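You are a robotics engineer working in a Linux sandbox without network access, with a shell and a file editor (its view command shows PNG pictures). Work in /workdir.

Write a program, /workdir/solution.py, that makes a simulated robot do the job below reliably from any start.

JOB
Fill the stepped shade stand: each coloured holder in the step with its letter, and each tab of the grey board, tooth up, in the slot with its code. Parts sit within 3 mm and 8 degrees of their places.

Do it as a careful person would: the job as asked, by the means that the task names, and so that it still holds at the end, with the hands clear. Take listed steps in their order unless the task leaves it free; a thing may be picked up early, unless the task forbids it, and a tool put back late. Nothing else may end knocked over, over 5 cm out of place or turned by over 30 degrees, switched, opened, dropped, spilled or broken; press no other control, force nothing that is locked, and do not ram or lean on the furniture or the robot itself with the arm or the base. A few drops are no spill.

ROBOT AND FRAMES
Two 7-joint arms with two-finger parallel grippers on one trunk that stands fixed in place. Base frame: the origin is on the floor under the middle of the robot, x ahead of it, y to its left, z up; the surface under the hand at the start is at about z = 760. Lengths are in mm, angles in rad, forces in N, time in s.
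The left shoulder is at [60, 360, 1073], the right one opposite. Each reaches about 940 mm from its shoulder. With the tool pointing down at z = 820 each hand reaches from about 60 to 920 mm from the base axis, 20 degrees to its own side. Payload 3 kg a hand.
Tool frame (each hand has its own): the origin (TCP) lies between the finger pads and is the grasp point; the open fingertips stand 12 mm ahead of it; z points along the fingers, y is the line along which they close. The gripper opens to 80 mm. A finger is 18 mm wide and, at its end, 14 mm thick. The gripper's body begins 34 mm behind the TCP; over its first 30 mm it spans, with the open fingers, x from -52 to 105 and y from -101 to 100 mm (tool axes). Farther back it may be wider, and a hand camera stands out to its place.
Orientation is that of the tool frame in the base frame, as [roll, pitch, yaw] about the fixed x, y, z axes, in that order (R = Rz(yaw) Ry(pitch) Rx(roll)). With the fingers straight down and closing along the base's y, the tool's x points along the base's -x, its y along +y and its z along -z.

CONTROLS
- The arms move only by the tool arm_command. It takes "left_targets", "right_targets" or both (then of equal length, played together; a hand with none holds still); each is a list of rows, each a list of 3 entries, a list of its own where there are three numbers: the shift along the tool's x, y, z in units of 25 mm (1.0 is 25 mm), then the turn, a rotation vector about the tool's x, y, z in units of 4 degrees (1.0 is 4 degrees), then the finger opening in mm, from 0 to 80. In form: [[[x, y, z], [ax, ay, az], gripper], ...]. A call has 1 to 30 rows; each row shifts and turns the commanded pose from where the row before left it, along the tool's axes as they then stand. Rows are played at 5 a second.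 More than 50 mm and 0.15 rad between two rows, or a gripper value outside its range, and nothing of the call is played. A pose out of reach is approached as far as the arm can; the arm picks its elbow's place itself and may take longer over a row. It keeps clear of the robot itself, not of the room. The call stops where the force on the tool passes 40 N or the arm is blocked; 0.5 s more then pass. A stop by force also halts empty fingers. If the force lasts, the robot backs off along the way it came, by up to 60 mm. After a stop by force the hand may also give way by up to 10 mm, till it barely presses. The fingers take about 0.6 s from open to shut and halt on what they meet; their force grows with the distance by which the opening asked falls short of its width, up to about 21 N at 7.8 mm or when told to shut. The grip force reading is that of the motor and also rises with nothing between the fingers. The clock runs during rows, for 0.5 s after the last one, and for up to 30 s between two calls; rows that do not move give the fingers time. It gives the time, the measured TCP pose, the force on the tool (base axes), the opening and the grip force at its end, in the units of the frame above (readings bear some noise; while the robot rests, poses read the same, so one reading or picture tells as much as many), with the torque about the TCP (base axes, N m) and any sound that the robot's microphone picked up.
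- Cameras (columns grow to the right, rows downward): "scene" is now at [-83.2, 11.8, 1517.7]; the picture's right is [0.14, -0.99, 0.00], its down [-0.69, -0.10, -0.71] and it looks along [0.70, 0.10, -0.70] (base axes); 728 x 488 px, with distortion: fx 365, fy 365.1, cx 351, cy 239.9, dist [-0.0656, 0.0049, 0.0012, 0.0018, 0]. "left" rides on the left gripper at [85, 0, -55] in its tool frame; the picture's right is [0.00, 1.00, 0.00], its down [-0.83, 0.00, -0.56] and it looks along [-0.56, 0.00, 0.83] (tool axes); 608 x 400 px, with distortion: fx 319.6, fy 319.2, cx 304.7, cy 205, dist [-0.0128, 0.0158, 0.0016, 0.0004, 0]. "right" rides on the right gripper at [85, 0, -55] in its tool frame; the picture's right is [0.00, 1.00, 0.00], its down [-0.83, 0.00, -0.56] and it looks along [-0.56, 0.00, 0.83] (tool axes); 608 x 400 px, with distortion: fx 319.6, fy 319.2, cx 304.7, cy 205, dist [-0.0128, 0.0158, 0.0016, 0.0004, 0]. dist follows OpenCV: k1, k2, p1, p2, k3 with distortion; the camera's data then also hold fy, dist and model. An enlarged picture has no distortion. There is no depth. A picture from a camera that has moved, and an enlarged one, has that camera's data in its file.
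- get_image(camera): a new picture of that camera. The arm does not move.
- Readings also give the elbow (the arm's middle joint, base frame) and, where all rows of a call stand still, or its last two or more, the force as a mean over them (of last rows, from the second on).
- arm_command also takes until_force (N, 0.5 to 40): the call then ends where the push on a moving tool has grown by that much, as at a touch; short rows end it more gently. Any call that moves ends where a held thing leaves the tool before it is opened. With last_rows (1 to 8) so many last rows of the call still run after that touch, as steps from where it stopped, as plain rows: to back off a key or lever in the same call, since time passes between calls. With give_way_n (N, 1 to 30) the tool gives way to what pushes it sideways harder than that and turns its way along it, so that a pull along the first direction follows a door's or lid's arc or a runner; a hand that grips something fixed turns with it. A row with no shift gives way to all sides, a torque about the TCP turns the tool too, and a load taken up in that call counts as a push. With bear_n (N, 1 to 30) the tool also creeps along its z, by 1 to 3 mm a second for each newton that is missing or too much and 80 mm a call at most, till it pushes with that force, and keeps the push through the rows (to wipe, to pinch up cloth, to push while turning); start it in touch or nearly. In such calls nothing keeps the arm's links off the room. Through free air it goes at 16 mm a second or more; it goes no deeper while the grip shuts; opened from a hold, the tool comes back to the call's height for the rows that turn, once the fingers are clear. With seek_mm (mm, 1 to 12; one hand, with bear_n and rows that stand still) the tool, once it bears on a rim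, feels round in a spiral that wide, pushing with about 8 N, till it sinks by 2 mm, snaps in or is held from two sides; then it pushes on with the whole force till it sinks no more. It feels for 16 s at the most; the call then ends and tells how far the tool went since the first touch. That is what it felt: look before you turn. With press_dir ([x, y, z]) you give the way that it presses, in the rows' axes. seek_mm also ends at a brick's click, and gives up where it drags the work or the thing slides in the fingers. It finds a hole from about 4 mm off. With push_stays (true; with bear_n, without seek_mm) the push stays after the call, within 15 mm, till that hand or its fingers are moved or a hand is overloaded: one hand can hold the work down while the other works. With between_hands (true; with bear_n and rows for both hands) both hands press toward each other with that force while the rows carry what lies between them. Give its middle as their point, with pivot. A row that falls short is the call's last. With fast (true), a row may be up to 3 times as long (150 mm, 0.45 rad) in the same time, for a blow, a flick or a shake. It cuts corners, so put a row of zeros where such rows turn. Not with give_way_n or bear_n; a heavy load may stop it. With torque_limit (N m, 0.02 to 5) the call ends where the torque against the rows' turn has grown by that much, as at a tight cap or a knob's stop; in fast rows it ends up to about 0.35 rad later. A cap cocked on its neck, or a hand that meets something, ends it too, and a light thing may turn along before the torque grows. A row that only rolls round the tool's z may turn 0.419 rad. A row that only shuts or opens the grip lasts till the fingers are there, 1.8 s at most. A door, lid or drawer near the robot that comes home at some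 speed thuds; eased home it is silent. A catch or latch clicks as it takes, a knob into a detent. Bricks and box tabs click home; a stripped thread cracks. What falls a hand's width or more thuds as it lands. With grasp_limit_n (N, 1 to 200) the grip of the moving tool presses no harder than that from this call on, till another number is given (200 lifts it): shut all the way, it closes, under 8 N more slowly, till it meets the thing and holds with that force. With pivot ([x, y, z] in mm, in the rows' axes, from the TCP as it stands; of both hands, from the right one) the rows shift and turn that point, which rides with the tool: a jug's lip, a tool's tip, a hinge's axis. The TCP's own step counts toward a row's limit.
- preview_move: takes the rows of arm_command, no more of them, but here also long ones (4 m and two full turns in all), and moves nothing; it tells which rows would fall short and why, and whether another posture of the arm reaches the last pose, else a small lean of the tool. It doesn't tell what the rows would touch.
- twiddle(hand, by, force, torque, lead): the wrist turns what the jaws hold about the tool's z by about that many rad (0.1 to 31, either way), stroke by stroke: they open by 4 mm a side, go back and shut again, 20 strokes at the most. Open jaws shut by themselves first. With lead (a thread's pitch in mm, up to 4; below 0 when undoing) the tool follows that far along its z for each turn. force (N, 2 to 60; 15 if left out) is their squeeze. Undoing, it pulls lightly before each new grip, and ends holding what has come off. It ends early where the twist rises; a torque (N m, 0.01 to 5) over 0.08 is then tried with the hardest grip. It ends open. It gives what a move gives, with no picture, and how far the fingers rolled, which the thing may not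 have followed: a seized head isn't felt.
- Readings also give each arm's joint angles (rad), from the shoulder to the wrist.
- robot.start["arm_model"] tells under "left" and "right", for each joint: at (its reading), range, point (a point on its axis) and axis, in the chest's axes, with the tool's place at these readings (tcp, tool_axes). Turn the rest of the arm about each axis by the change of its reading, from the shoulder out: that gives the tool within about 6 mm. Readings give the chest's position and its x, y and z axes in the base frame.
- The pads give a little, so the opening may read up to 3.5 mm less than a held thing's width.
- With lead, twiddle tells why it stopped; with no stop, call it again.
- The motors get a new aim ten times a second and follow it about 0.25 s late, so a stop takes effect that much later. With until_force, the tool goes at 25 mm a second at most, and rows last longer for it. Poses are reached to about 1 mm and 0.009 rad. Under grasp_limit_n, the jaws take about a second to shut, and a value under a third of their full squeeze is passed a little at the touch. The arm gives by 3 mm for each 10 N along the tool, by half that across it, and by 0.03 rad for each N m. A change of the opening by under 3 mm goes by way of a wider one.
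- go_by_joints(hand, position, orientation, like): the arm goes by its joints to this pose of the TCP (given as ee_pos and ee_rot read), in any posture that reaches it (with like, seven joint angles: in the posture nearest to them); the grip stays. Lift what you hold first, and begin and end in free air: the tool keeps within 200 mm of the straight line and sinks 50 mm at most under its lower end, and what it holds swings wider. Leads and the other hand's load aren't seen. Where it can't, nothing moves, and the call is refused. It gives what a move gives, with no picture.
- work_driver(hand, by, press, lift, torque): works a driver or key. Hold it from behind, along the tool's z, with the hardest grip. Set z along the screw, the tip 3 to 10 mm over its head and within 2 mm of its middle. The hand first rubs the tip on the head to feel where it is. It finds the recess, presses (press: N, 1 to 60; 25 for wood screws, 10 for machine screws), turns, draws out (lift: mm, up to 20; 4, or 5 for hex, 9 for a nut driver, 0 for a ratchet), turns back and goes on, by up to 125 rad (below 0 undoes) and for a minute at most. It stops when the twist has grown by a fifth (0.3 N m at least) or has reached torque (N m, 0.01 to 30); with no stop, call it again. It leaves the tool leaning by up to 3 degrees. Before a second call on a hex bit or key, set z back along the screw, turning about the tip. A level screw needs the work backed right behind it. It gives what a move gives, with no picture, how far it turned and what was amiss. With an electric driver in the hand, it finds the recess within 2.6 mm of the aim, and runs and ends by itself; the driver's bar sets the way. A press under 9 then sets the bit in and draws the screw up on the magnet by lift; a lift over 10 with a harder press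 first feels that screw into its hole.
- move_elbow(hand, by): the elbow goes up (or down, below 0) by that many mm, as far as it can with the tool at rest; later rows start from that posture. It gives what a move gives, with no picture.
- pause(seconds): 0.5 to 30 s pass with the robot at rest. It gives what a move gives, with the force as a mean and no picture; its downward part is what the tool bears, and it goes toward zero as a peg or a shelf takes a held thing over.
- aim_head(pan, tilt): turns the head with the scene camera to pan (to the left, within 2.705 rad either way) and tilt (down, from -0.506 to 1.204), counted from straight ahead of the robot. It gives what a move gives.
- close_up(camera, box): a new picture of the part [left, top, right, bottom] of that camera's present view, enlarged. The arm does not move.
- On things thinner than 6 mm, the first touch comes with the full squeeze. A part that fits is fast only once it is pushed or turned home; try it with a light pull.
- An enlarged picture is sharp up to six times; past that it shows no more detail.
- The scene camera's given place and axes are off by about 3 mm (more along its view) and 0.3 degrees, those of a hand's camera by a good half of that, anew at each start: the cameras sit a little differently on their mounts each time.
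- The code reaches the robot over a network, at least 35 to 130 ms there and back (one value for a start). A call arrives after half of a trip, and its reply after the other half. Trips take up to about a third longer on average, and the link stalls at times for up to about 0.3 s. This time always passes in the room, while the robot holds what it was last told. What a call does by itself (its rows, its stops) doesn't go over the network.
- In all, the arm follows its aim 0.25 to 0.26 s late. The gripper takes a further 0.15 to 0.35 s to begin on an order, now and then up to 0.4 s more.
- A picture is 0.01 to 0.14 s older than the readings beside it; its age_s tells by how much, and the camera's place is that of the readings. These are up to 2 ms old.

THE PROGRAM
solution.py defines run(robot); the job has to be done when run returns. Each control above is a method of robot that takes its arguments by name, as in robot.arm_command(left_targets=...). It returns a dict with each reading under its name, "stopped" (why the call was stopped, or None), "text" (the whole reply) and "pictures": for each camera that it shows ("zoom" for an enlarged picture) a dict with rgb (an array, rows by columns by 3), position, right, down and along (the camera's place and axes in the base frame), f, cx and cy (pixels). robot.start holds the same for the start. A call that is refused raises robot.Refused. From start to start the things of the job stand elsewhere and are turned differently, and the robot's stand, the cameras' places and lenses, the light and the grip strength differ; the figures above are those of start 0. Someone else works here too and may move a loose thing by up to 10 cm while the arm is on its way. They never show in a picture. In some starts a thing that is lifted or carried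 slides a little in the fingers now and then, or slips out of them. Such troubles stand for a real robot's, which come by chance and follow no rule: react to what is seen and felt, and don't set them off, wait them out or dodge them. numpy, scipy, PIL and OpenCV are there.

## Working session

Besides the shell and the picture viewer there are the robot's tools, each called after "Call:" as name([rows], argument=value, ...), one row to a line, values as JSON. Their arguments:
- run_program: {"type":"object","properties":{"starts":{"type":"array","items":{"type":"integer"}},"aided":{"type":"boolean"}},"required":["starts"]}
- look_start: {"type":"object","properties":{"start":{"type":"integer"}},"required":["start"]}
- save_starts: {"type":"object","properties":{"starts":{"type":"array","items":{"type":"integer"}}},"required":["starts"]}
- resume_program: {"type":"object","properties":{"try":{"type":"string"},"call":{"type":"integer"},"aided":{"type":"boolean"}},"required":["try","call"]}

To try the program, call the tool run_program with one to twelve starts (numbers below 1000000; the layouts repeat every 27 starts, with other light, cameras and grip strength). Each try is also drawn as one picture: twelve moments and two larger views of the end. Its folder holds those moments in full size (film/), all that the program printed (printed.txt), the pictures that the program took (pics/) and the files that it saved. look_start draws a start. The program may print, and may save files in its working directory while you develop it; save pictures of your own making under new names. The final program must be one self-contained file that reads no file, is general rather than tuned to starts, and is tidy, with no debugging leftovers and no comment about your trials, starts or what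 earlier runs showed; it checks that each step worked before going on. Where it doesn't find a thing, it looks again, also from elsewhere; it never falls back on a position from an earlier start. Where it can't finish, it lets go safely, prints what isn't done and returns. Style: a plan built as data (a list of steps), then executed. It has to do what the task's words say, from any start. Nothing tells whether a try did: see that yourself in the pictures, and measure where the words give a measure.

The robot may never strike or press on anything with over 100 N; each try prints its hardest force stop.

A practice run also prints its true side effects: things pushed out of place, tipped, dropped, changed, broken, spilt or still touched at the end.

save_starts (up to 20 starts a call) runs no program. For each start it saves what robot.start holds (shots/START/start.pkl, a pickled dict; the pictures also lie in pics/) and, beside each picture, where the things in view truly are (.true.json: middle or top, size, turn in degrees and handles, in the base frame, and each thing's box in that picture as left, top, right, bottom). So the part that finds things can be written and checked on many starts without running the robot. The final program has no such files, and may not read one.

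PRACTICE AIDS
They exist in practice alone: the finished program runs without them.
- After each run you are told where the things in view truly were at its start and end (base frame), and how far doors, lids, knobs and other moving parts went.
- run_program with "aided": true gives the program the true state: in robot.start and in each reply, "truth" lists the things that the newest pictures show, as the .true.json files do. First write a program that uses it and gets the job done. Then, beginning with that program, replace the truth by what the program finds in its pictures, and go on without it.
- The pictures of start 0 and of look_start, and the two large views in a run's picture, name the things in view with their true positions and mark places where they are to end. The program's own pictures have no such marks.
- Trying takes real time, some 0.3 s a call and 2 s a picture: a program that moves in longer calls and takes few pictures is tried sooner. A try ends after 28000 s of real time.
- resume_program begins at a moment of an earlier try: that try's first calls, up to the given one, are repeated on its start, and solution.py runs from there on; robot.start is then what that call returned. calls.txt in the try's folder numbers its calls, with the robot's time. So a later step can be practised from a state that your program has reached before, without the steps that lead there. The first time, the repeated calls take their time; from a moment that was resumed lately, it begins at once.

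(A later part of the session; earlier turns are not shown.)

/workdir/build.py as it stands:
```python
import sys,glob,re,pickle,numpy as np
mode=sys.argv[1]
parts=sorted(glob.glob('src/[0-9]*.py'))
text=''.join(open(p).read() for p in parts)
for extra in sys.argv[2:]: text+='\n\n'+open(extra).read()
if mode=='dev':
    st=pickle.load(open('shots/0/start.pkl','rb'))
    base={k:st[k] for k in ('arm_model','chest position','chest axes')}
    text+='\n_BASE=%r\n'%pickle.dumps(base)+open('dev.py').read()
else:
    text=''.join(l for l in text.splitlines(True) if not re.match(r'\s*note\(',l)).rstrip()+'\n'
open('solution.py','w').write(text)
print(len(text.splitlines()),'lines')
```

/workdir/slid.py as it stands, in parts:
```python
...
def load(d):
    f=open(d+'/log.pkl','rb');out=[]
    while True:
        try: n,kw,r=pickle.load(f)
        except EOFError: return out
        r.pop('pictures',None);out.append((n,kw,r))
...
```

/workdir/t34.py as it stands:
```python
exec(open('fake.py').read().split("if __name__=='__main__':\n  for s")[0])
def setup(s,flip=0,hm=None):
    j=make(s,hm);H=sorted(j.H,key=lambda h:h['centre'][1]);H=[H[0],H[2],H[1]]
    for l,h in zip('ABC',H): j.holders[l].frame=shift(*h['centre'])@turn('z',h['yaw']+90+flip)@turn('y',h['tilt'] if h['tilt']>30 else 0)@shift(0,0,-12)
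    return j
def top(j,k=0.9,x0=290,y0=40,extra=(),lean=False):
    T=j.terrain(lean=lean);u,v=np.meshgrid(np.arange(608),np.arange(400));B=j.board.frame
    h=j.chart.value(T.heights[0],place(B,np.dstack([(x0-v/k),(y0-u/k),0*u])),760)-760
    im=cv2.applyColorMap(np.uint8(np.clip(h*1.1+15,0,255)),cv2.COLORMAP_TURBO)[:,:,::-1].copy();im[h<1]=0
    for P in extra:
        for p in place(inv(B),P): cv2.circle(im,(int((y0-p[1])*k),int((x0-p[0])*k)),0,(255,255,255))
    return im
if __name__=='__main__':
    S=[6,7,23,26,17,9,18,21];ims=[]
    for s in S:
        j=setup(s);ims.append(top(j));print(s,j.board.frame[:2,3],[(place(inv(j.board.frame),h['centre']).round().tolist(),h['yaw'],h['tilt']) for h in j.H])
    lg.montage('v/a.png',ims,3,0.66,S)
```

```bash
cd /workdir; sed -n 400,790p src/6_job.py
```

```text
                    onward = self.legs_to(part, goal)
                if onward:
                    return [Leg(arm, grip, spots[k])] + onward
        return []

    def make_room(self, part):
        """Moves the nearest tab that can be moved to a socket farther from the part; tells if one was."""
        def distance(place_or_tab):
            return norm((place_or_tab.frame[:3, 3] - part.middle())[:2])

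        for tab in sorted((tab for tab in self.waiting_tabs() if tab.berth), key=distance):
            for socket in sorted(self.free_sockets(), key=distance, reverse=True):
                if distance(tab) < min(130, distance(socket) - 30):
                    legs = self.legs_to(tab, socket)
                    if len(legs) == 1:
                        self.carry(tab, legs[0])
                        return True
        return False

    def drag_ways(self, part, goal):
        """Ways (cost, arm, tool frame, slide) to draw a part along itself to where a hand can take it."""
        terrain, spine = self.terrain(part, lean=True), part.spine()
        top = place(part.frame, part.shape.corners)[:, 2].max()
        for distance, end in itertools.product((30, 50), (1, -1)):
            ahead = shift(*spine[:2, 3], top) @ turn("z", heading(end * spine[:, 1]))
            slide = shift(*distance * ahead[:3, 0])
            points = place(slide @ part.frame, part.shape.skin)
            if terrain.room(points[place(inv(ahead), points)[:, 0] > part.grippable], 1) < -8:
                continue
            with self.supposing({part: self.place_of(slide @ part.frame)}):
                if not (self.legs_to(part, goal) or self.makeshift_legs(part, goal)):
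                    continue
            for arm, share in itertools.product(self.arms, (0, 0.85)):
                for tools in batches(ahead @ shift(share * part.grippable) @ np.array(list(presses())), 54):
                    costs = sum(terrain.crowding(arm.model, raised(step @ tools, -4), np.zeros(len(tools)))
                                for step in (np.eye(4), blend(np.eye(4), slide, 0.5), slide))
                    yield costs.min() + distance / 20, arm, tools[costs.argmin()], slide

    def drag_out(self, part, goal):
        """Draws a part out of a tight spot under the closed fingertips; tells if there was a way to."""
        ways = [way for way in self.drag_ways(part, goal) if way[0] < TOUCHING]
        if ways:
            cost, arm, tool, slide = min(ways, key=lambda way: way[0])
            note("drag", part, cost, arm.side, tool[:3, 3], tool[:3, 2], heading(tool[:, 1]), slide[:3, 3])
            self.travel(arm, raised(tool, HOVER), 0.0)
            if arm.play([raised(tool, -8)], pace=5, until_force=2):
                arm.play([arm.aim] * 5 + [slide @ arm.aim], pace=4, bear_n=4, press_dir=(-tool[2, :3]).tolist())
                note("dragged", arm.pose[:3, 3], arm.force)
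                part.frame = slide @ part.frame
            arm.move([raised(arm.aim, HOVER)])
            self.inspect(part)
        return bool(ways)

    def holds(self, arm):
        skew = gap(np.eye(4), self.grip.slack)[1]
        return -0.5 - 0.3 * min(self.grip.width, 10) < arm.width - self.grip.width < 1.5 + skew / 3

    def check_hold(self, arm):
        if not self.holds(arm):
            raise Trouble(f"{self.held} is not properly between the fingers")

    def confirm(self, part, view):
        """Whether the view from over a part shows it where it was; its frame is made more exact."""
        if isinstance(part, Tab) and part.berth:
            return self.check_carrier(part.berth.carrier, view)
        view = self.for_seeing(part, view)
        fit = part.refit(part.frame, view, reach=3)
        note("hover", part, fit.support, part.middle(fit.frame) - part.middle(), np.degrees(rotation_of(inv(part.frame) @ fit.frame)))
        if fit.support < 0.4 or np.greater(part.offset_from(fit.frame), (5, 9)).any():
            return False
        part.frame = fit_shape(part.shape, fit.frame, [view, part.sighting], part.loose_doubt).frame
        note("both", part, part.middle(), np.degrees(rotation_of(part.frame)))
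        return True

    @staticmethod
    def reach_down(arm, tool, to_ground):
        """Lowers the open fingers to the tool frame, or on to the ground just under it."""
        near = raised(tool, 2.0 * to_ground)
        arm.move([arm.aim_for(near)], pace=5, until_force=5)
        if gap(arm.pose, near)[0] > 4 or arm.force[2] > 4:
            raise Trouble("something is in the way of the fingers")
        arm.settle(near, within=1.0)
        if to_ground:
            arm.play([raised(arm.aim, -4.5)], pace=0.7, until_force=2)
            note("ground", (arm.pose - tool)[:3, 3], arm.force)

    def way_up(self, arm):
        """Frames that lift the held part, and draw it out from under anything that overhangs it."""
        terrain, load = self.terrain(self.held, lean=True), place(inv(self.grip.frame), self.held.shape.skin)
        ways = []
        for x, y, yaw in sorted(itertools.product(spread(24, 6), repeat=3), key=norm):
            aside = shift(x, y) @ about(arm.aim[:3, 3], turn("z", yaw)) @ arm.aim
            ways.append([raised(blend(arm.aim, aside, share), height)
                         for height, share in ((4, 0), (9, 0), (18, 0.2), (30, 0.7), (HOVER, 1))])
            if terrain.room(place(ways[-1][-1], load), 4) > 0 and (len(ways) == 1 or terrain.crowding(
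                    arm.model, np.array(ways[-1][2:]), [arm.width] * 3).max() < TOUCHING):
                note("way up", x, y, yaw)
                return ways[-1]
        return ways[0]

    def pick(self, arm, part, grip):
        """Takes the part up; tells whether it was still there."""
        self.travel(arm, raised(part.levelled() @ grip.frame @ grip.slack, HOVER), grip.taking)
        if not self.confirm(part, arm.look(part.surroundings(margin=15))):
            return False
        tool = part.levelled() @ grip.frame @ grip.slack
        self.reach_down(arm, tool, to_ground=isinstance(part, Tab) and part.lies())
        arm.set_fingers(0.0)
        x, _, z = place(inv(tool), arm.pose[:3, 3])
        self.held, self.grip, part.berth = part, grip._replace(frame=grip.frame @ shift(x, 0, z)), None
        note("gripped", part, arm.width, x, z, arm.force)
        self.check_hold(arm)
        arm.move(self.way_up(arm))
        self.check_hold(arm)
        return True

    def line_up(self, arm, berth):
        """Goes over the berth and sees how the part sits in the fingers; tells if the berth is there."""
        part = self.held
        self.travel(arm, raised(berth.frame @ self.grip.frame, berth.depth + 12 if berth.depth else 22))
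        self.check_hold(arm)
        view = arm.look(np.vstack([part.surroundings(), part.surroundings(raised(part.frame, -30))]))
        fit = part.refit_held(self.grip, self.for_seeing(part, view))
        note("held", part, arm.width, fit.support, part.middle(fit.frame) - part.middle(), np.degrees(rotation_of(inv(part.frame) @ fit.frame)))
        if fit.support > 0.5:
            part.frame = fit.frame
            self.grip = self.grip._replace(frame=inv(fit.frame) @ arm.pose)
        return not berth.depth or self.check_carrier(berth.carrier, view)

    def enter(self, arm, berth, nudge):
        """Lowers the part into the berth; tells if it went in, and lifts it off the rim if not."""
        part = self.held
        goal = berth.frame @ shift(*nudge) @ self.grip.frame
        fingers = place(goal, both_fingers(FINGER_SKIN, self.grip.leaving))
        drop = max(part.drop if berth.depth else 1.0, 2.0 - self.terrain(part).room(fingers, 1))
        above = max(berth.depth, drop) + (4.5 if berth.depth else 16)
        arm.settle(raised(goal, above), inv(self.grip.frame)[:3, 3])
        note("settled", drop, (arm.pose @ inv(self.grip.frame) - raised(berth.frame, above))[:3, 3])
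        stopped = arm.play([raised(arm.aim, drop - (arm.pose - goal)[2, 3])], pace=2.5, until_force=4)
        note("entered", bool(stopped), (arm.pose @ inv(self.grip.frame) - berth.frame)[:3, 3], arm.force, arm.width)
        self.check_hold(arm)
        if stopped and berth.depth and (arm.pose - goal)[2, 3] > max(drop + 1, berth.depth - part.safe_entry):
            arm.move([raised(arm.aim, 8)])
            return False
        return True

    def put(self, arm, berth):
        part = self.held
        for nudge in NUDGES:
            if nudge is None or not self.line_up(arm, berth):
                self.search_carriers()
            elif self.enter(arm, berth, nudge):
                self.let_go(arm)
                part.frame, part.berth = berth.frame, berth
                return
        raise Trouble(f"{part} does not go in")

    def let_go(self, arm):
        part, self.held = self.held, None
        part.frame = arm.pose @ inv(self.grip.frame)
        arm.set_fingers(max(self.grip.leaving, arm.width + 5))
        arm.move([raised(arm.aim, height) for height in (5, 12, 25, HOVER)])

    def carry(self, part, leg):
        """Takes the part along one leg; if that fails, it is put back where it came from."""
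        origin = part.berth or self.place_of(part.frame)
        note("leg", part, leg.arm.side, leg.grip.frame[:3, 3], leg.grip.frame[:3, 2], leg.grip.width, leg.berth.local[:3, 3])
        try:
            if self.pick(leg.arm, part, leg.grip):
                self.put(leg.arm, leg.berth)
        except Trouble as trouble:
            print(f"{part}: {trouble}")
            note("TROUBLE", part, trouble)
            part.mishaps += 1
            self.back_out(leg.arm, origin)
        self.inspect(part)

    def back_out(self, arm, origin):
        """Frees the hand after something went wrong."""
        if self.held and self.holds(arm):
            with contextlib.suppress(Trouble):
                return self.put(arm, origin)
        if self.held:
            if arm.width > 1.5:
                arm.play([raised(arm.aim, DESK_Z + FINGER_TIP - arm.pose[2, 3])], pace=5, until_force=3)
            self.let_go(arm)
        else:
            arm.move([raised(arm.aim, HOVER)])

    def bring(self, part, berth):
        """Takes a part to a berth, in as many legs as that needs, and sees that it is there."""
        if part.frame is None:
            self.inspect(part)
        for _ in range(10):
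            if part.berth is berth:
                return
            loose = part.berth is None and part.lies()
            legs = self.legs_to(part, berth) or loose and self.makeshift_legs(part, berth)
            if legs:
                self.carry(part, legs[0])
            elif not (loose and (self.drag_out(part, berth) or self.make_room(part))):
                part.mishaps += 1
                raise Trouble(f"no hand has room to take {part} to its place")
        if part.berth is not berth:
            raise Trouble(f"{part} does not stay in its place")


# ---------------------------------------------------------------------------- the job

UNMAPPED_HEIGHT = 240.0

# Looks in the board's frame, for the left arm and mirrored for the right: (target, eye, tool yaw).
SURVEY = [((0, 380, 60), (-230, 520, 330), -30), ((50, 250, 70), (-230, 250, 330), 0),
          ((80, 270, 80), (-40, 110, 340), 40), ((120, 270, 60), (120, 110, 340), 60),
          ((160, 90, 40), (130, 270, 340), -80)]
CALIBRATION = [((32, 0, 22), (150, 30, 230), -165), ((32, 0, 22), (32, 10, 260), -100),
               ((32, 0, 22), (10, 120, 230), -80), ((32, 0, 22), (-90, 0, 230), 0)]


class Job(Handler):
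    """The steps that get the job done."""

    def clear_view(self):
        """Takes both arms to the side, keeping their height until they are off the desk."""
        for arm in self.arms:
            goal = self.parking_place(arm)
            arm.move([raised(goal, max(0.0, arm.pose[2, 3] - goal[2, 3])), goal])

    def find_board(self):
        for guess in guess_board(self.overview()):
            view = self.overview(place(guess, 1.3 * BOARD_WITH_STAND.corners))
            fit = fit_board(guess, view)
            if fit.support > 0.5:
                self.board.frame = self.stand.frame = fit.frame
                self.scene_lens.white = board_white(view, fit.frame)
                self.chart = Chart(self.on_board((60, 0, 0)), 400, 620, 1.0)
                over_desk = place(inv(fit.frame), self.chart.at(DESK_Z))[..., 0] > -BOARD_HALF[0] - 30
                self.grounds = [np.float32(DESK_Z + over_desk * UNMAPPED_HEIGHT)]
                return
        raise Trouble("the stand is not in view")

    def map_desk(self):
        for arm, look in itertools.product(self.arms, SURVEY):
            view = self.watch_from(arm, look)
            others = self.side_views(view, BASELINE)
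            if len(others) == 2:
                self.scans.append((view, surface_points(view, others)))
        if len(self.scans) < 2 * len(SURVEY) - 1:
            raise Trouble("the desk has not been seen well enough")
        from_afar = self.board.frame
        fit = max((refit_board(from_afar, view) for view, _ in self.scans[2::5]), key=lambda fit: fit.support)
        note("near", fit.support, (fit.frame - from_afar)[:3, 3])
        if fit.support > 0.5:
            self.board.frame = self.stand.frame = fit.frame
            self.scene_lens.seat = inv(self.scene_camera) @ fit.frame @ inv(from_afar) @ self.scene_camera
        self.draw_map()

    def calibrate_cameras(self):
        stand = self.on_board(corners_of(block(62, 120, 20, 20, 32)))
        views = [self.watch_from(arm, look, stand) for arm in self.arms[::-1] for look in CALIBRATION]
        board = self.board.frame = self.stand.frame = calibrate(self.board.frame, views)
        for view in views:
            view.lens.white = board_white(view, board)
        letters = step_letters(views[-1], board, views[-1].lens.white)
        if letters is None:
            raise Trouble("the letters of the steps are not clear")
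        for letter, (x, z) in zip(letters, STEPS):
            self.homes[self.holders[letter]] = Berth(self.stand, shift(x, 0, z), POCKET_DEPTH)
        note("board", board[:3, 3], heading(board[:, 0]), letters)
        self.draw_map()

    def read_tabs(self):
        frames, matches = np.array([socket.frame for socket in self.sockets]), []
        for group in np.split(frames, 2):
            points = place_all(group, corners_of(block(8, 10, 0, TAB_LENGTH))).reshape(-1, 3)
            view = self.watch(points.mean(0), [(-150, 0, 160), (150, 0, 160)], points)
            matches += [code_matches(frame, view) for frame in group]
        matches = np.array(matches)
        sockets, codes = linear_sum_assignment(-matches)
        note("codes", [CODES[k] for k in codes], matches[sockets, codes], (matches.argmax(1) == codes).all())
        if matches[sockets, codes].min() < 0.4:
            raise Trouble("the codes of the tabs are not clear")
        for socket, code in zip(self.sockets, codes):
            self.note_place(self.tabs[CODES[code]], socket.frame)

    def find_holder(self, letter):
        self.inspect(self.holders[letter])

    def seat_holder(self, letter):
        self.bring(self.holders[letter], self.homes[self.holders[letter]])

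    def urgency(self, tab):
        """Tabs that are held by their edges go first, while there is room beside them."""
        legs = [] if tab.frame is None else self.legs_to(tab, self.homes[tab])
        if not legs:
            return (-tab.mishaps - 1,)
        first, last = legs[0], legs[-1]
        return -tab.mishaps, last.grip.width, first.grip.width, -len(legs), first.arm is self.busy_arm

    def insert_tab(self, letter):
        """Puts one more tab into the holder."""
        if self.at_home(self.holders[letter]) and self.waiting_tabs(letter):
            tab = max(self.waiting_tabs(letter), key=self.urgency)
            self.bring(tab, self.homes[tab])

    def has_way_home(self, tab, socket):
        """Whether the tab can be fetched from the socket once the rows before its own are full."""
        earlier = {other: self.homes[other] for other in self.waiting_tabs(LETTERS[:LETTERS.index(tab.code[0])])
                   if self.at_home(self.holders[other.code[0]])}
        with self.supposing({**earlier, tab: socket}):
            return bool(self.legs_to(tab, self.homes[tab]))

    def free_tabs(self):
        """Moves each tab that full rows would box in to a socket that stays within reach."""
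        for tab in self.waiting_tabs():
            if tab.berth and self.at_home(self.holders[tab.code[0]]) and not self.has_way_home(tab, tab.berth):
                for socket in sorted(self.free_sockets(), key=lambda socket: socket.local[0, 3]):
                    if len(self.legs_to(tab, socket)) == 1 and self.has_way_home(tab, socket):
                        self.bring(tab, socket)
                        break

    def check_work(self):
        """Looks over the filled stand, and more closely at each part that is in doubt."""
        view = self.watch(self.stand.middle() + (0, 0, 40), [(-130, 0, 160)],
                          place(self.stand.frame, corners_of(block(50, 60, 10, 100, 32))))
        if not self.check_carrier(self.stand, view):
            self.search_carriers()
        for tab in filter(self.at_home, self.tabs.values()):
            fit = tab.refit(tab.frame, self.for_seeing(tab, view))
            note("check", tab, fit.support, np.array(tab.offset_from(fit.frame)))
            if fit.support < tab.least_support or np.greater(tab.offset_from(fit.frame), tab.tolerance).any():
                self.inspect(self.holders[tab.code[0]])
                self.inspect(tab)


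Step = namedtuple("Step", "title action arguments needed")

SEATING = [Step(f"seat holder {letter}", Job.seat_holder, (letter,), False) for letter in LETTERS]
FILLING = {letter: [Step(f"put a tab into holder {letter}", Job.insert_tab, (letter,), False)] * len(SLOT_Y)
           for letter in LETTERS}

# The rows are filled from the front, since a full row keeps the hand from the one before it.
# A step that is already done costs nothing, so the repeats only catch up on what is missing.
PLAN = [
    Step("clear the view", Job.clear_view, (), True),
    Step("find the stand", Job.find_board, (), True),
    Step("map the desk", Job.map_desk, (), True),
    Step("calibrate the hand cameras", Job.calibrate_cameras, (), True),
    Step("read the tabs", Job.read_tabs, (), True),
    *[Step(f"find holder {letter}", Job.find_holder, (letter,), False) for letter in LETTERS],
    *SEATING,
    *FILLING["A"],
    *SEATING,
    Step("free the tabs that would be boxed in", Job.free_tabs, (), False),
    *FILLING["B"],
    *FILLING["C"],
    Step("check the work", Job.check_work, (), False),
    *SEATING,
    *FILLING["A"], *FILLING["B"], *FILLING["C"],
    Step("clear the hands", Job.park, (), False),
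]
ATTEMPTS = 3


def attempt(job, step):
    for _ in range(ATTEMPTS):
        try:
            step.action(job, *step.arguments)
            return True
        except (Trouble, job.robot.Refused) as trouble:
            print(f"{step.title}: {trouble}")
            note("TROUBLE", step.title, trouble)
    return False


def run(robot):
    job = Job(robot)
    for step in PLAN:
        note("STEP", step.title)
        if not attempt(job, step) and step.needed:
            break
    undone = [part.name for part in job.parts if not job.at_home(part)]
    print("Not in place: " + ", ".join(undone) if undone else "All holders and tabs are in their places.")
```

```bash
cd /workdir; python3 build.py dev; ls runs | tail -20; cat t65.py; cat t60.py; cat off.py; cat snap.py; cat lg.py; ls exp; ls shots | head -50
```

```text
2279 lines
019_start149
019_start150
019_start151
019_start155
019_start157
019_start160
020_start166
020_start168
020_start169
020_start171
020_start178
020_start180
020_start188
020_start198
021_start216
021_start217
021_start221
021_start225
021_start229
021_start252
exec(open('t60.py').read().split("if __name__=='__main__':\n  for g")[0])
for name in sys.argv[1:]:
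    j=restore(name);h=j.holders['C']
    for o in j.holders.values():
        if o is not h: j.note_place(o,j.homes[o].frame)
    t=time.time()
    for c,a,tool,sl in j.drag_ways(h,j.homes[h]): print(name,round(c,1),a.side,place(inv(j.board.frame),tool[:3,3]),tool[:3,2],round(heading(tool[:,1])),sl[:3,3])
    print(time.time()-t)
exec(open('t53.py').read().split("if __name__=='__main__':\n  ims")[0])
def nine2(name,gone):
    j=restore(name);h=j.holders['C']
    for o in j.holders.values():
        if o is not h: j.note_place(o,j.homes[o].frame)
    for c,t in j.tabs.items():
        if c[0]=='A': j.note_place(t,j.homes[t].frame)
    for c in gone: j.tabs[c].frame=None
    return j,h
def note(*a):
    if a[0]=='makeshift' and a[4]<70: print('   ',a[2],a[3],round(a[4],1),a[5])
if __name__=='__main__':
  for g in (46,50,53):
    Holder.grippable=g;Holder.leeway[3]=(-20,20)
    for name in sys.argv[1:]:
        j,h=nine2(name,['B3','C1']);print(g,name);j.makeshift_grip(h)
import pickle,json,time,glob,lg,sys
exec(''.join(open(p).read() for p in sorted(glob.glob('src/[0-9]*.py'))))
def note(*a): pass
np.set_printoptions(suppress=True,precision=2,linewidth=170)
def views_of(d):
    L=lg.load(d);st=L[0][2]
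    lens={k:Lens(st['pictures'][k]) for k in ('scene','left','right')}
    V={k:[] for k in lens};last=st;A={}
    for i,(n,kw,r) in enumerate(L):
        if 'left_ee_pos' in r: last=r
        if n=='close_up' and 'pictures' in r:
            k=kw['camera'];sol=[];P=None
            if k!='scene':
                P=shift(*last[k+'_ee_pos']);P[:3,:3]=Rotation.from_euler('xyz',last[k+'_ee_rot']).as_matrix();sol=[(P,gripper_boxes(last[k+'_gripper_width'])[len(HAND_BOXES):])]
            v=View(r['pictures']['zoom'],lens[k],camera_frame(r['pictures']['zoom']) if P is None else P@CAMERA_MOUNT,sol);v.tool=P;v.call=i;v.truth=r.get('truth');V[k].append(v);A[i]=v
    V['all']=A
    return st,lens,V
def true_board(st):
    tabs=np.array([t['centre'] for t in st['truth'] if t['name']=='sample tab']);c=(tabs.min(0)+tabs.max(0))/2-[34,0,28]
    return shift(c[0],c[1],766)
def overlay(v,*pairs,k=2):
    im=cv2.resize(v.rgb,None,fx=k,fy=k,interpolation=cv2.INTER_CUBIC).clip(0,255).astype(np.uint8)
    for (shape,frame),col in zip(pairs,[(0,255,0),(255,0,255),(0,255,255)]*9):
        _,px,_=v.edge_points(shape,frame)
        for p in px: cv2.circle(im,tuple(int(round(x)) for x in (p+.5)*k-.5),1,col,-1)
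    return im
def view_from(d):
    L=Lens(dict(rgb=d['rgb'],f=d['f'],cx=d['c'][0],cy=d['c'][1]));L.seat=d['seat'];L.white=d['white']
    return View(dict(rgb=d['rgb'],f=d['f'],cx=d['c'][0],cy=d['c'][1]),L,d['given'],d['solids'])
def restore(name):
    S=pickle.load(open(f'exp/snap_{name}.pkl','rb'))
    class R: start=S['start'];Refused=KeyError
    j=Job(R());j.board.frame,j.stand.frame=S['board'],S['stand'];j.chart=Chart(S['mid'],400,620,1.0)
    class V: pass
    for f,c in S['scans']: v=V();v.frame=f;j.scans.append((v,c))
    j.draw_map()
    for a in j.arms: a.lens.seat,a.lens.white=S['lens'][a.side]
    for l,h in j.holders.items(): j.homes[h]=Berth(j.stand,S['steps'][l],6.)
    for p in j.parts:
        p.frame,b=S['parts'][p.name];p.berth=None if b is None else j.homes[p] if b=='home' else j.sockets[b]
    return j
# snap.py rundir "step title": replays up to that step and saves the state
import sys
title=sys.argv.pop(2)
exec(open('replay.py').read().split("peak=")[0])
old=g['attempt']
def attempt(job,step):
    if step.title==title:
        fr=lambda p:(p.frame,None if p.berth is None else 'home' if p.berth is job.homes[p] else job.sockets.index(p.berth))
        pickle.dump(dict(start=R.start,board=job.board.frame,stand=job.stand.frame,mid=job.chart.xy.mean((0,1)),edges=getattr(job,'edges',None),scans=[(v.frame,c) for v,c in job.scans],
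          lens={a.side:(a.lens.seat,a.lens.white) for a in job.arms},parts={p.name:fr(p) for p in job.parts},steps={l:job.homes[h].local for l,h in job.holders.items()}),open('/workdir/exp/snap_'+os.path.basename(d)+'.pkl','wb'))
        raise Done('saved')
    return old(job,step)
g['attempt']=attempt
try: g['run'](R())
except Done as e: print(d,e,time.time()-t)
import pickle,cv2,numpy as np,glob,sys
def load(d):
    out=[]
    f=open(d+'/log.pkl','rb')
    while True:
        try: n,kw,r=pickle.load(f)
        except (EOFError,pickle.UnpicklingError): break
        if r.get('pictures'):
            r['pictures']={k:dict(p,rgb=cv2.imdecode(p['rgb'],1)) for k,p in r['pictures'].items()}
        out.append((n,kw,r))
    return out
def montage(path,ims,cols,scale=1,labels=None):
    W,H=int(608*scale),int(400*scale)
    t=[]
    for i,im in enumerate(ims):
        im=np.ascontiguousarray(np.clip(im,0,255).astype(np.uint8))
        if im.ndim==2: im=np.dstack([im]*3)
        k=min(W/im.shape[1],H/im.shape[0]);im=cv2.resize(im,None,fx=k,fy=k,interpolation=cv2.INTER_AREA)
        c=np.zeros((H,W,3),np.uint8);c[:im.shape[0],:im.shape[1]]=im[:H,:W]
        cv2.putText(c,str(labels[i] if labels else i),(3,14),0,.5,(255,255,0),1);t.append(c)
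    while len(t)%cols: t.append(t[0]*0)
    cv2.imwrite(path,np.vstack([np.hstack(t[i:i+cols]) for i in range(0,len(t),cols)])[:,:,::-1])
if __name__=='__main__':
    # lg.py rundir cols scale [call numbers or a:b]
    L=load(sys.argv[1]);sel=[]
    for a in sys.argv[4:]:
        sel+=list(range(*map(int,a.split(':')))) if ':' in a else [int(a)]
    idx=[i for i,(n,kw,r) in enumerate(L) if n in('close_up','get_image') and (not sel or i in sel)]
    montage('v/a.png',[list(L[i][2]['pictures'].values())[0]['rgb'] for i in idx],int(sys.argv[2]),float(sys.argv[3]),idx)
013_start0.pkl
013_start12.pkl
013_start21.pkl
013_start3.pkl
014_start0.pkl
014_start18.pkl
014_start26.pkl
014_start9.pkl
H0.npy
H18.npy
H26.npy
H9.npy
drops.pkl
e1.py
e2.py
e3.py
e4.py
e5.py
e6.py
guess.pkl
held.pkl
hull.py
pts0.npy
pts18.npy
pts26.npy
pts9.npy
scan_018_start36.pkl
scan_019_start139.pkl
scan_019_start149.pkl
scan_019_start155.pkl
scan_019_start160.pkl
snap_020_start171.pkl
snap_020_start198.pkl
st0.pkl
st18.pkl
st26.pkl
st9.pkl
0
1
10
11
12
13
14
15
16
17
18
19
2
20
21
22
23
24
25
26
27
28
29
3
4
5
54
6
7
8
81
9
```

```bash
cd /workdir; ls shots/9 shots/9/pics; python3 - <<'E'
import json,glob
for f in glob.glob('shots/9/pics/*scene*.true.json'):
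    d=json.load(open(f))
    d=d if isinstance(d,list) else d.get('things',d)
    for t in d:
        if 'tab' not in t['name']: print({k:v for k,v in t.items() if k!='box'})
E
grep -n "holder C\|drag\|makeshift\|way up\|gripped\|TROUBLE" runs/021_start252/printed.txt | head -80 | cut -c1-220
```

```text
shots/9:
pics
start.pkl

shots/9/pics:
000_left.json
000_left.png
000_left.true.json
000_right.json
000_right.png
000_right.true.json
000_scene.json
000_scene.png
000_scene.true.json
{'name': 'lamp head', 'centre': [723.0, 390.0, 1257.0], 'handles': [[700.0, 382.0, 1287.0]], 'moves': 'turns', 'axis': [-0.97, 0.23, 0.0], 'pivot': [776.0, 448.0, 1273.0], 'now': -0.0, 'shut_open': [0.0, 35.0]}
1:holder C: holder C is not properly between the fingers
```

```bash
cd /workdir; export OMP_NUM_THREADS=1; python3 lg.py runs/021_start252 3 0.9 150:200 2>&1 | tail -3; grep -n "" runs/021_start252/calls.txt | sed -n 150,200p | cut -c1-140
```

```text
150:150 330.9 s arm_command
151:151 332.1 s arm_command
152:152 333.6 s arm_command
153:153 334.9 s arm_command
154:154 339.6 s arm_command
155:155 339.6 s close_up
156:156 375.4 s arm_command
157:157 376.3 s move_elbow
158:158 381.2 s arm_command
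159:159 384.2 s arm_command
160:160 387.4 s arm_command
161:161 388.3 s arm_command
162:162 393.0 s arm_command
163:163 393.1 s close_up
164:164 424.1 s move_elbow
165:165 426.6 s arm_command
166:166 426.7 s close_up
167:167 429.8 s arm_command
168:168 430.8 s arm_command
169:169 432.5 s arm_command
170:170 433.7 s arm_command
171:171 435.1 s arm_command
172:172 441.0 s arm_command
173:173 441.1 s close_up
174:174 446.7 s arm_command
175:175 446.8 s close_up
176:176 480.6 s arm_command
177:177 480.6 s close_up
178:178 483.6 s arm_command
179:179 484.6 s arm_command
180:180 485.6 s arm_command
181:181 486.9 s arm_command
182:182 490.1 s arm_command
183:183 491.2 s move_elbow
184:184 496.6 s arm_command
185:185 496.7 s close_up
186:186 498.3 s arm_command
187:187 499.3 s arm_command
188:188 501.3 s arm_command
189:189 502.4 s arm_command
190:190 503.8 s arm_command
191:191 505.9 s move_elbow
192:192 509.6 s arm_command
193:193 509.6 s close_up
194:194 536.9 s arm_command
195:195 538.0 s move_elbow
196:196 541.9 s arm_command
197:197 541.9 s close_up
198:198 545.0 s arm_command
199:199 546.1 s arm_command
200:200 547.7 s arm_command
```

View /workdir/v/a.png

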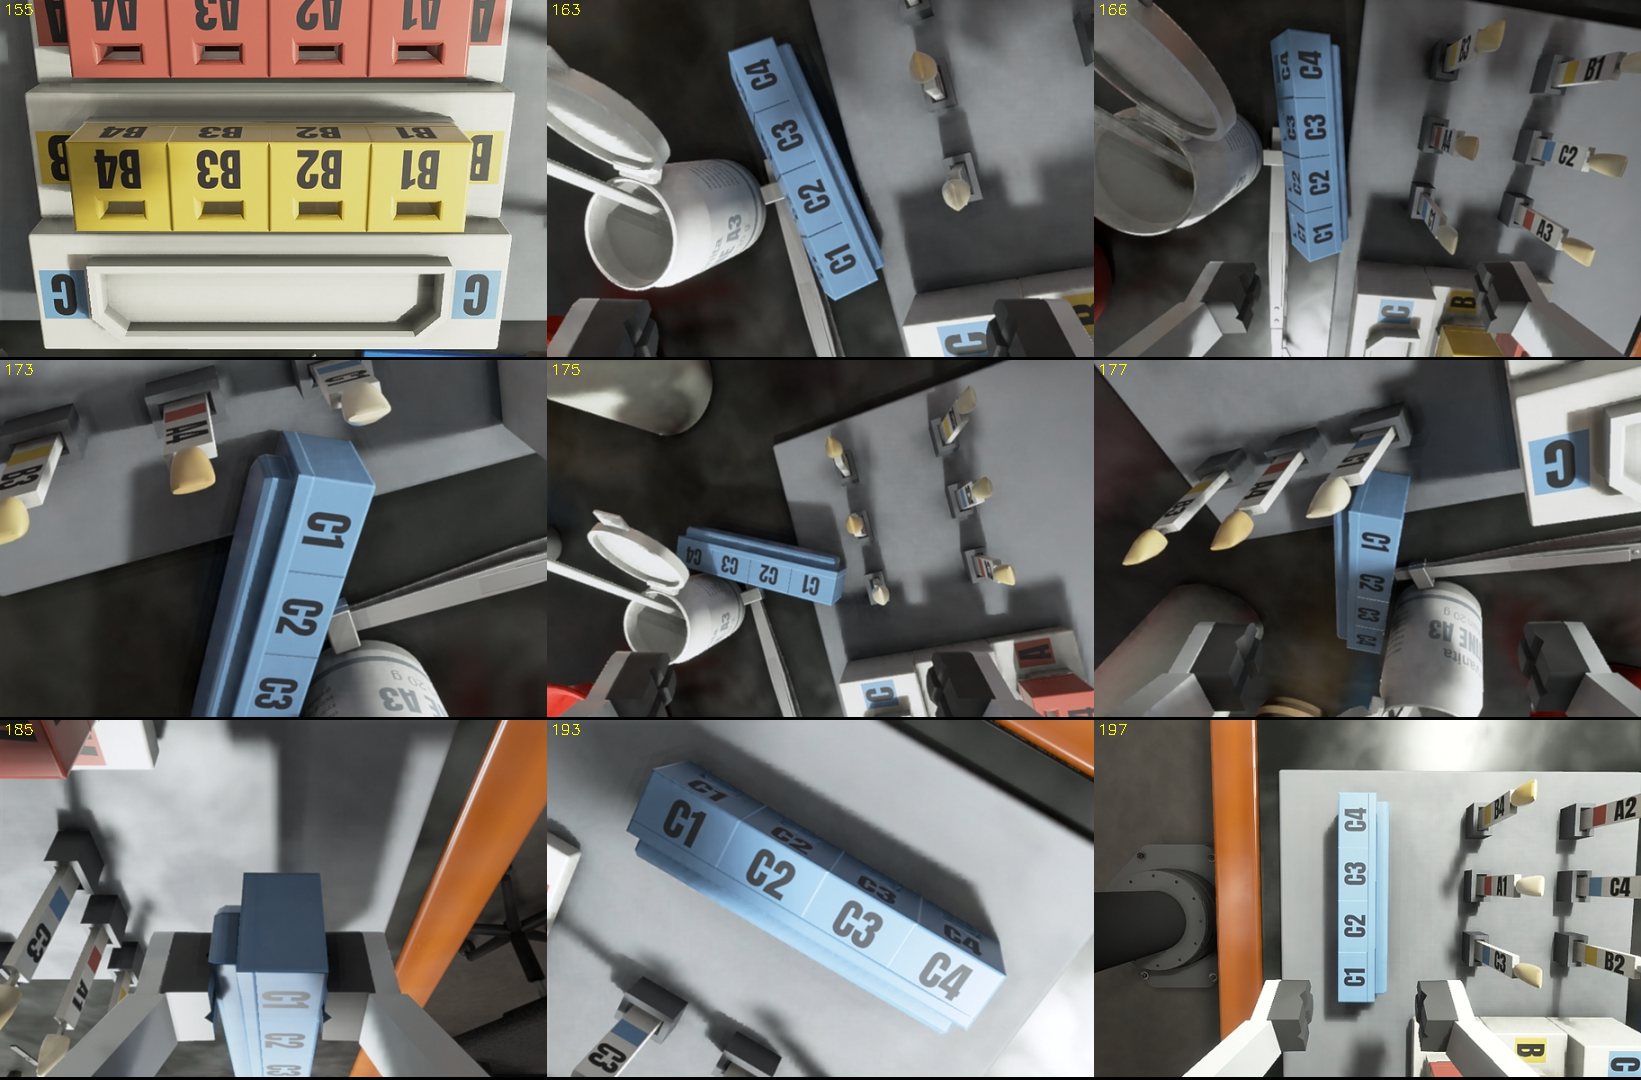

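```bash
cd /workdir; ls runs/021_start252 runs/021_start252/film; cat build.py dev.py; grep -n "holder C\|drag\|makeshift\|way up\|gripped\|TROUBLE" runs/021_start252/notes.txt | head -80 | cut -c1-220
```

```text
runs/021_start252:
calls.txt
film
film.png
heights.npy
log.pkl
notes.txt
pics
printed.txt
solution.py

runs/021_start252/film:
00_0s.png
01_53s.png
02_101s.png
03_176s.png
04_286s.png
05_447s.png
06_631s.png
07_876s.png
08_1142s.png
09_1417s.png
10_1661s.png
11_1867s.png
import sys,glob,re,pickle,numpy as np
mode=sys.argv[1]
parts=sorted(glob.glob('src/[0-9]*.py'))
text=''.join(open(p).read() for p in parts)
for extra in sys.argv[2:]: text+='\n\n'+open(extra).read()
if mode=='dev':
    st=pickle.load(open('shots/0/start.pkl','rb'))
    base={k:st[k] for k in ('arm_model','chest position','chest axes')}
    text+='\n_BASE=%r\n'%pickle.dumps(base)+open('dev.py').read()
else:
    text=''.join(l for l in text.splitlines(True) if not re.match(r'\s*note\(',l)).rstrip()+'\n'
open('solution.py','w').write(text)
print(len(text.splitlines()),'lines')


# ---- development wrapper
import pickle as _pk, time as _tm
class _Spy:
    def __init__(s, robot):
        s._r = robot; s.Refused = robot.Refused; s.start = dict(robot.start); s.n = 0; s.t = s.start.get('t'); s.truth = s.start.get('truth')
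        if 'arm_model' not in s.start or 'left' not in s.start.get('pictures', {}):
            base = _pk.loads(_BASE)
            for k in base:
                if k == 'pictures' or k not in s.start: s.start[k] = base[k]
        s.f = open('log.pkl', 'wb'); s._keep('start', {}, s.start)
    def _keep(s, name, kw, r):
        r = dict(r)
        if r.get('pictures'):
            r['pictures'] = {k: dict(p, rgb=cv2.imencode('.png', p['rgb'])[1]) for k, p in r['pictures'].items()}
        _pk.dump((name, kw, r), s.f); s.f.flush()
    def __getattr__(s, name):
        def call(**kw):
            s.n += 1
            try:
                r = getattr(s._r, name)(**kw)
            except s.Refused as e:
                s._keep(name, kw, {'refused': str(e)}); raise
            s._keep(name, kw, r); s.t = r.get('t', s.t); s.reply = r
            return r
        return call
_run = run
_DEV = None
def note(*a):
    line = ' '.join(str(np.round(np.asarray(x, float), 2).tolist()) if isinstance(x, (np.ndarray, float, np.floating)) else str(x) for x in a)
    with open('notes.txt', 'a') as f: f.write(f'[{_DEV.n} t{_DEV.t}] {line}\n')
def run(robot):
    global _DEV
    _DEV = _Spy(robot)
    t = _tm.process_time(); w = _tm.time()
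    try:
        _run(_DEV)
    finally:
        note('END cpu', _tm.process_time() - t, 'wall', _tm.time() - w)
44:[99 t192.2] STEP find holder C
45:[99 t192.2] guess holder C 0.9 [753.04, -189.92, 778.0]
48:[101 t202.8] search holder C 0.92 [756.04, -192.09, 773.2] [-4.0, 59.72, 6.76]
56:[110 t254.2] gripped holder A 23.1 -0.67 0.45 [0.4, -0.4, 0.0]
57:[110 t254.2] way up 0 0 0
68:[131 t298.4] gripped holder A 23.5 0.06 -0.21 [-0.7, 0.1, 0.7]
69:[131 t298.4] way up 0 0 0
81:[145 t324.0] gripped holder B 23.7 -0.54 0.63 [-0.1, 0.3, -0.5]
82:[145 t324.0] way up 0 0 0
90:[155 t339.6] STEP seat holder C
91:[155 t339.6] makeshift holder C left -90 151.06 [-0.03, -22.06, 1.03, 0.58, -45.04, -3.86]
92:[155 t339.6] makeshift holder C left 90 145.07 [-0.0, 21.18, 3.19, 0.06, -44.36, -5.49]
93:[155 t339.6] makeshift holder C left -90 129.25 [1.0, -19.84, 2.86, 2.73, -28.95, -4.59]
94:[155 t339.6] makeshift holder C left 90 121.96 [1.0, 20.26, 4.1, 0.87, -33.44, -0.65]
95:[155 t339.6] makeshift holder C right -90 76.42 [-0.98, -20.34, 0.07, -1.76, 2.13, -0.09]
96:[155 t339.6] makeshift holder C right 90 78.24 [-0.99, 22.07, 3.73, -2.8, 1.99, -2.99]
97:[155 t339.6] makeshift holder C right -90 127.0 [0.98, -16.6, 4.99, 8.06, -15.52, 0.1]
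98:[155 t339.6] makeshift holder C right 90 118.26 [1.0, 18.22, 3.48, 6.16, -23.43, -0.45]
99:[155 t339.6] makeshift holder C left -90 139.91 [-0.01, -21.66, 1.14, 4.43, -46.04, -2.82]
100:[155 t339.6] makeshift holder C left 90 133.58 [-0.01, 18.73, 4.23, 6.75, -33.92, 0.17]
101:[155 t339.6] makeshift holder C left -90 10.98 [0.89, -22.69, 4.96, -0.4, -14.74, -0.29]
102:[155 t339.6] makeshift holder C left 90 9.85 [0.85, 18.29, 3.48, -2.25, -23.59, 0.22]
103:[155 t339.6] makeshift holder C right -90 137.92 [-0.01, -17.11, 4.33, 4.51, -10.09, -8.39]
104:[155 t339.6] makeshift holder C right 90 129.41 [-0.02, 20.27, 4.68, 12.48, -28.15, -2.5]
105:[155 t339.6] makeshift holder C right -90 9.42 [1.0, -20.25, 4.78, 0.15, -9.63, 2.78]
106:[155 t339.6] makeshift holder C right 90 5.49 [0.86, 19.35, 4.11, 0.06, -18.91, 2.04]
107:[155 t339.6] drag holder C 5.59 right [751.71, -164.66, 807.18] [0.27, -0.32, -0.91] -107.73 [-3.92, 29.74, 0.0]
109:[160 t387.4] dragged [748.2, -138.1, 804.1] [0.6, -1.5, 4.8]
111:[163 t393.0] inspect holder C 0.9 [4.66, -4.69, 0.2] [-1.07, -0.48, 0.46]
112:[163 t393.0] makeshift holder C left -90 144.11 [-0.01, -12.6, 4.26, 0.07, -36.73, -0.24]
113:[163 t393.0] makeshift holder C left 90 138.46 [-0.0, 18.36, 4.09, 0.27, -39.19, -2.26]
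114:[163 t393.0] makeshift holder C left -90 64.58 [0.94, -22.45, 3.16, 0.23, -12.15, -3.14]
115:[163 t393.0] makeshift holder C left 90 12.07 [0.92, 19.9, 2.92, -4.95, -22.79, -0.4]
116:[163 t393.0] makeshift holder C right -90 88.44 [-0.81, 22.23, 0.27, -2.72, 4.21, 1.46]
117:[163 t393.0] makeshift holder C right 90 134.79 [-0.01, 19.02, 4.84, 10.86, -25.86, -1.2]
118:[163 t393.0] makeshift holder C right -90 66.87 [0.99, -5.82, 4.87, -4.58, -2.28, 0.87]
119:[163 t393.0] makeshift holder C right 90 7.66 [0.97, 22.11, 2.92, 0.18, -19.04, 3.46]
120:[163 t393.0] leg holder C right [-14.2, 46.76, 12.0] [0.95, -0.33, -0.0] 24.0 [-82.0, 0.0, 12.0]
121:[166 t426.6] hover holder C 0.8 [0.42, -0.13, -0.63] [0.34, 0.09, 1.47]
122:[166 t426.6] both holder C [757.05, -167.04, 773.09] [-4.41, 59.36, 8.19]
123:[169 t432.5] gripped holder C 0.1 -0.14 0.61 [-0.3, -0.2, -0.2]
124:[169 t432.5] TROUBLE holder C holder C is not properly between the fingers
126:[173 t441.0] inspect holder C 0.05 [5.07, 7.42, 5.2] [9.89, -0.81, -4.5]
127:[173 t441.0] guess holder C 1 [735.1, -174.5, 778.0]
130:[175 t446.7] search holder C 0.92 [761.29, -180.02, 776.31] [-48.45, 84.78, 52.05]
131:[175 t446.7] makeshift holder C left -90 81.88 [-0.04, 18.5, 3.56, 14.49, -34.83, 10.57]
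132:[175 t446.7] makeshift holder C left 90 81.0 [-0.05, -11.33, 3.82, 14.18, -37.7, 5.36]
133:[175 t446.7] makeshift holder C left -90 26.49 [0.3, 16.87, 4.75, 12.68, -25.12, 13.61]
134:[175 t446.7] makeshift holder C left 90 30.86 [0.52, -17.07, 4.67, 0.95, -24.2, 14.48]
135:[175 t446.7] makeshift holder C right -90 72.99 [-0.01, 15.08, 2.78, 9.9, -30.59, 7.45]
136:[175 t446.7] makeshift holder C right 90 75.27 [-0.03, -21.37, 3.11, 0.03, -29.06, 7.94]
137:[175 t446.7] makeshift holder C right -90 22.54 [0.76, 18.99, 4.95, 7.93, -10.63, 10.52]
138:[175 t446.7] makeshift holder C right 90 23.22 [0.78, -16.03, 4.91, 9.78, -14.38, 11.38]
139:[175 t446.7] leg holder C right [-15.41, 36.04, 12.0] [0.98, -0.18, -0.0] 24.0 [-40.0, 135.0, 12.0]
140:[177 t480.6] hover holder C 0.92 [-0.87, 0.51, 1.08] [-0.16, -0.74, -0.02]
141:[177 t480.6] both holder C [761.2, -179.95, 776.77] [-48.27, 84.13, 52.22]
142:[181 t486.9] gripped holder C 23.5 0.05 -0.65 [0.3, 0.5, 0.8]
144:[185 t496.6] held holder C 23.5 0.75 [-0.24, 1.43, 4.36] [-0.68, -0.35, 0.09]
148:[193 t509.6] inspect holder C 0.83 [-0.04, -0.98, 0.23] [0.34, 0.0, -0.52]
149:[193 t509.6] leg holder C left [-11.89, 37.0, 12.0] [0.87, -0.5, 0.0] 24.0 [-40.0, 135.0, 50.0]
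150:[197 t541.9] hover holder C 0.95 [-0.31, 1.0, 0.28] [0.11, 1.24, 1.28]
151:[197 t541.9] both holder C [587.43, 94.47, 778.38] [-127.6, 0.55, 126.58]
152:[199 t546.1] gripped holder C 23.1 -0.27 0.31 [-0.5, 0.1, -0.6]
153:[199 t546.1] way up 0 0 0
154:[202 t552.0] held holder C 23.1 0.97 [0.11, -1.58, -0.34] [0.07, 1.13, 0.16]
159:[210 t567.0] inspect holder C 0.88 [1.01, -1.93, 0.09] [-0.01, -0.9, -0.15]
160:[210 t567.0] leg holder C left [0.0, 20.0, 28.0] [0.0, -0.0, -1.0] 24.0 [70.0, 0.0, 32.0]
161:[213 t575.0] hover holder C 0.87 [0.32, 0.02, 0.32] [0.53, -0.08, 0.27]
162:[213 t575.0] both holder C [588.8, 93.12, 815.54] [68.87, -69.78, -69.67]
163:[215 t578.8] gripped holder C 23.7 0.05 -0.31 [0.2, 0.5, 0.4]
164:[215 t578.8] way up 0 0 0
165:[218 t585.7] held holder C 23.7 0.85 [-0.11, 1.49, -1.86] [4.15, -0.12, -0.06]
171:[226 t599.3] inspect holder C 0.92 [-0.14, 0.18, 0.42] [-0.98, 0.0, -0.32]
177:[233 t620.3] gripped tab A4 8.7 -0.87 0.11 [-0.3, 0.9, 0.1]
178:[233 t620.3] way up 0 0 0
188:[248 t644.8] gripped tab A1 2.7 0.16 -1.02 [0.1, -0.1, 0.3]
189:[248 t644.8] way up 0 0 0
200:[269 t682.2] gripped tab A2 2.3 0.46 -0.05 [0.7, -0.3, -0.7]
201:[269 t682.2] way up 0 0 0
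211:[285 t709.1] gripped tab A3 2.5 -0.17 -0.19 [-1.0, -0.7, -0.4]
```

```bash
cd /workdir; cat mk.py; python3 mk.py 2>&1 | cut -c1-260 | head -50; cat t53.py | head -30; cat replay.py
```

```text
import sys,re,glob
for r in sys.argv[1:]:
    best=None
    for l in open(r+'/notes.txt'):
        w=l.split()
        if w[2]=='makeshift':
            if best is None or float(w[7])<best[0]: best=(float(w[7]),' '.join(w[3:]))
        elif w[2] in('leg','TROUBLE'):
            if best and best[0]<40: print(r[5:],best[1])
            best=None
exec(open('t34.py').read().split("if __name__=='__main__':\n    S=")[0])
VERB=True
def nine(hm,gone=()):
    j=setup(9,hm=hm);B=j.board.frame;h=j.holders['C']
    h.frame=shift(755.36,-192.27,773.51)@spin(np.radians([-3.85,59.72,7.01]))@shift(0,0,-12)
    for o in j.holders.values():
        if o is not h: j.note_place(o,j.homes[o].frame)
    for c,t in j.tabs.items():
        if c[0]=='A': j.note_place(t,j.homes[t].frame)
    for c in gone: j.tabs[c].frame=None
    return j,h
if __name__=='__main__':
  ims=[]
  for hm in range(5):
    j,h=nine(hm,['B3','C1']);print(hm);VERB=False;t=time.time();a,g=j.makeshift_grip(h);print(a and (a.side,g.cost,g.frame[:3,3],np.degrees(rotation_of(g.slack))),time.time()-t);ims+=[top(j,1.4,290,30,lean=l) for l in (0,1)]
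  lg.montage('v/a.png',ims,4,.5)
# replay.py rundir [solution file]: feeds the logged replies to the program again
import sys,os,time,resource,pickle,cv2,threading,collections
d=os.path.abspath(sys.argv[1]);src=open(sys.argv[2] if len(sys.argv)>2 else d+'/solution.py').read();F=open(d+'/log.pkl','rb')
class Done(BaseException): pass
def nxt():
    try: n,kw,r=pickle.load(F)
    except EOFError: raise Done('end')
    if r.get('pictures'): r['pictures']={k:dict(p,rgb=cv2.imdecode(p['rgb'],1)) for k,p in r['pictures'].items()}
    return n,kw,r
class R:
    class Refused(Exception): pass
    start=nxt()[2];k=0
    def __getattr__(s,name):
        def call(**kw):
            s.k+=1;n,_,r=nxt()
            if n!=name: raise Done(f'diverged at {s.k}: {name} for {n}')
            if 'refused' in r: raise s.Refused(r['refused'])
            return r
        return call
os.makedirs('/tmp/replay',exist_ok=True);os.chdir('/tmp/replay');open('notes.txt','w').close()
g={'__name__':'solution'};exec(compile(src,'solution.py','exec'),g);t=time.time()
peak=collections.Counter();spent=collections.Counter();main=threading.get_ident()
def sampler():
    while True:
        while f:
            if f.f_code.co_filename=='solution.py': names.append(f.f_code.co_name)
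            f=f.f_back
        for n in set(names): peak[n]=max(peak[n],rss);spent[n]+=1
threading.Thread(target=sampler,daemon=True).start()
print('base',resource.getrusage(resource.RUSAGE_SELF).ru_maxrss//1024)
try: g['run'](R())
except Done as e: print('done',e)
print(time.time()-t,'s, max rss',resource.getrusage(resource.RUSAGE_SELF).ru_maxrss//1024)
print([(n,v,spent[n]//100) for n,v in peak.most_common(60) if spent[n]>50])
```

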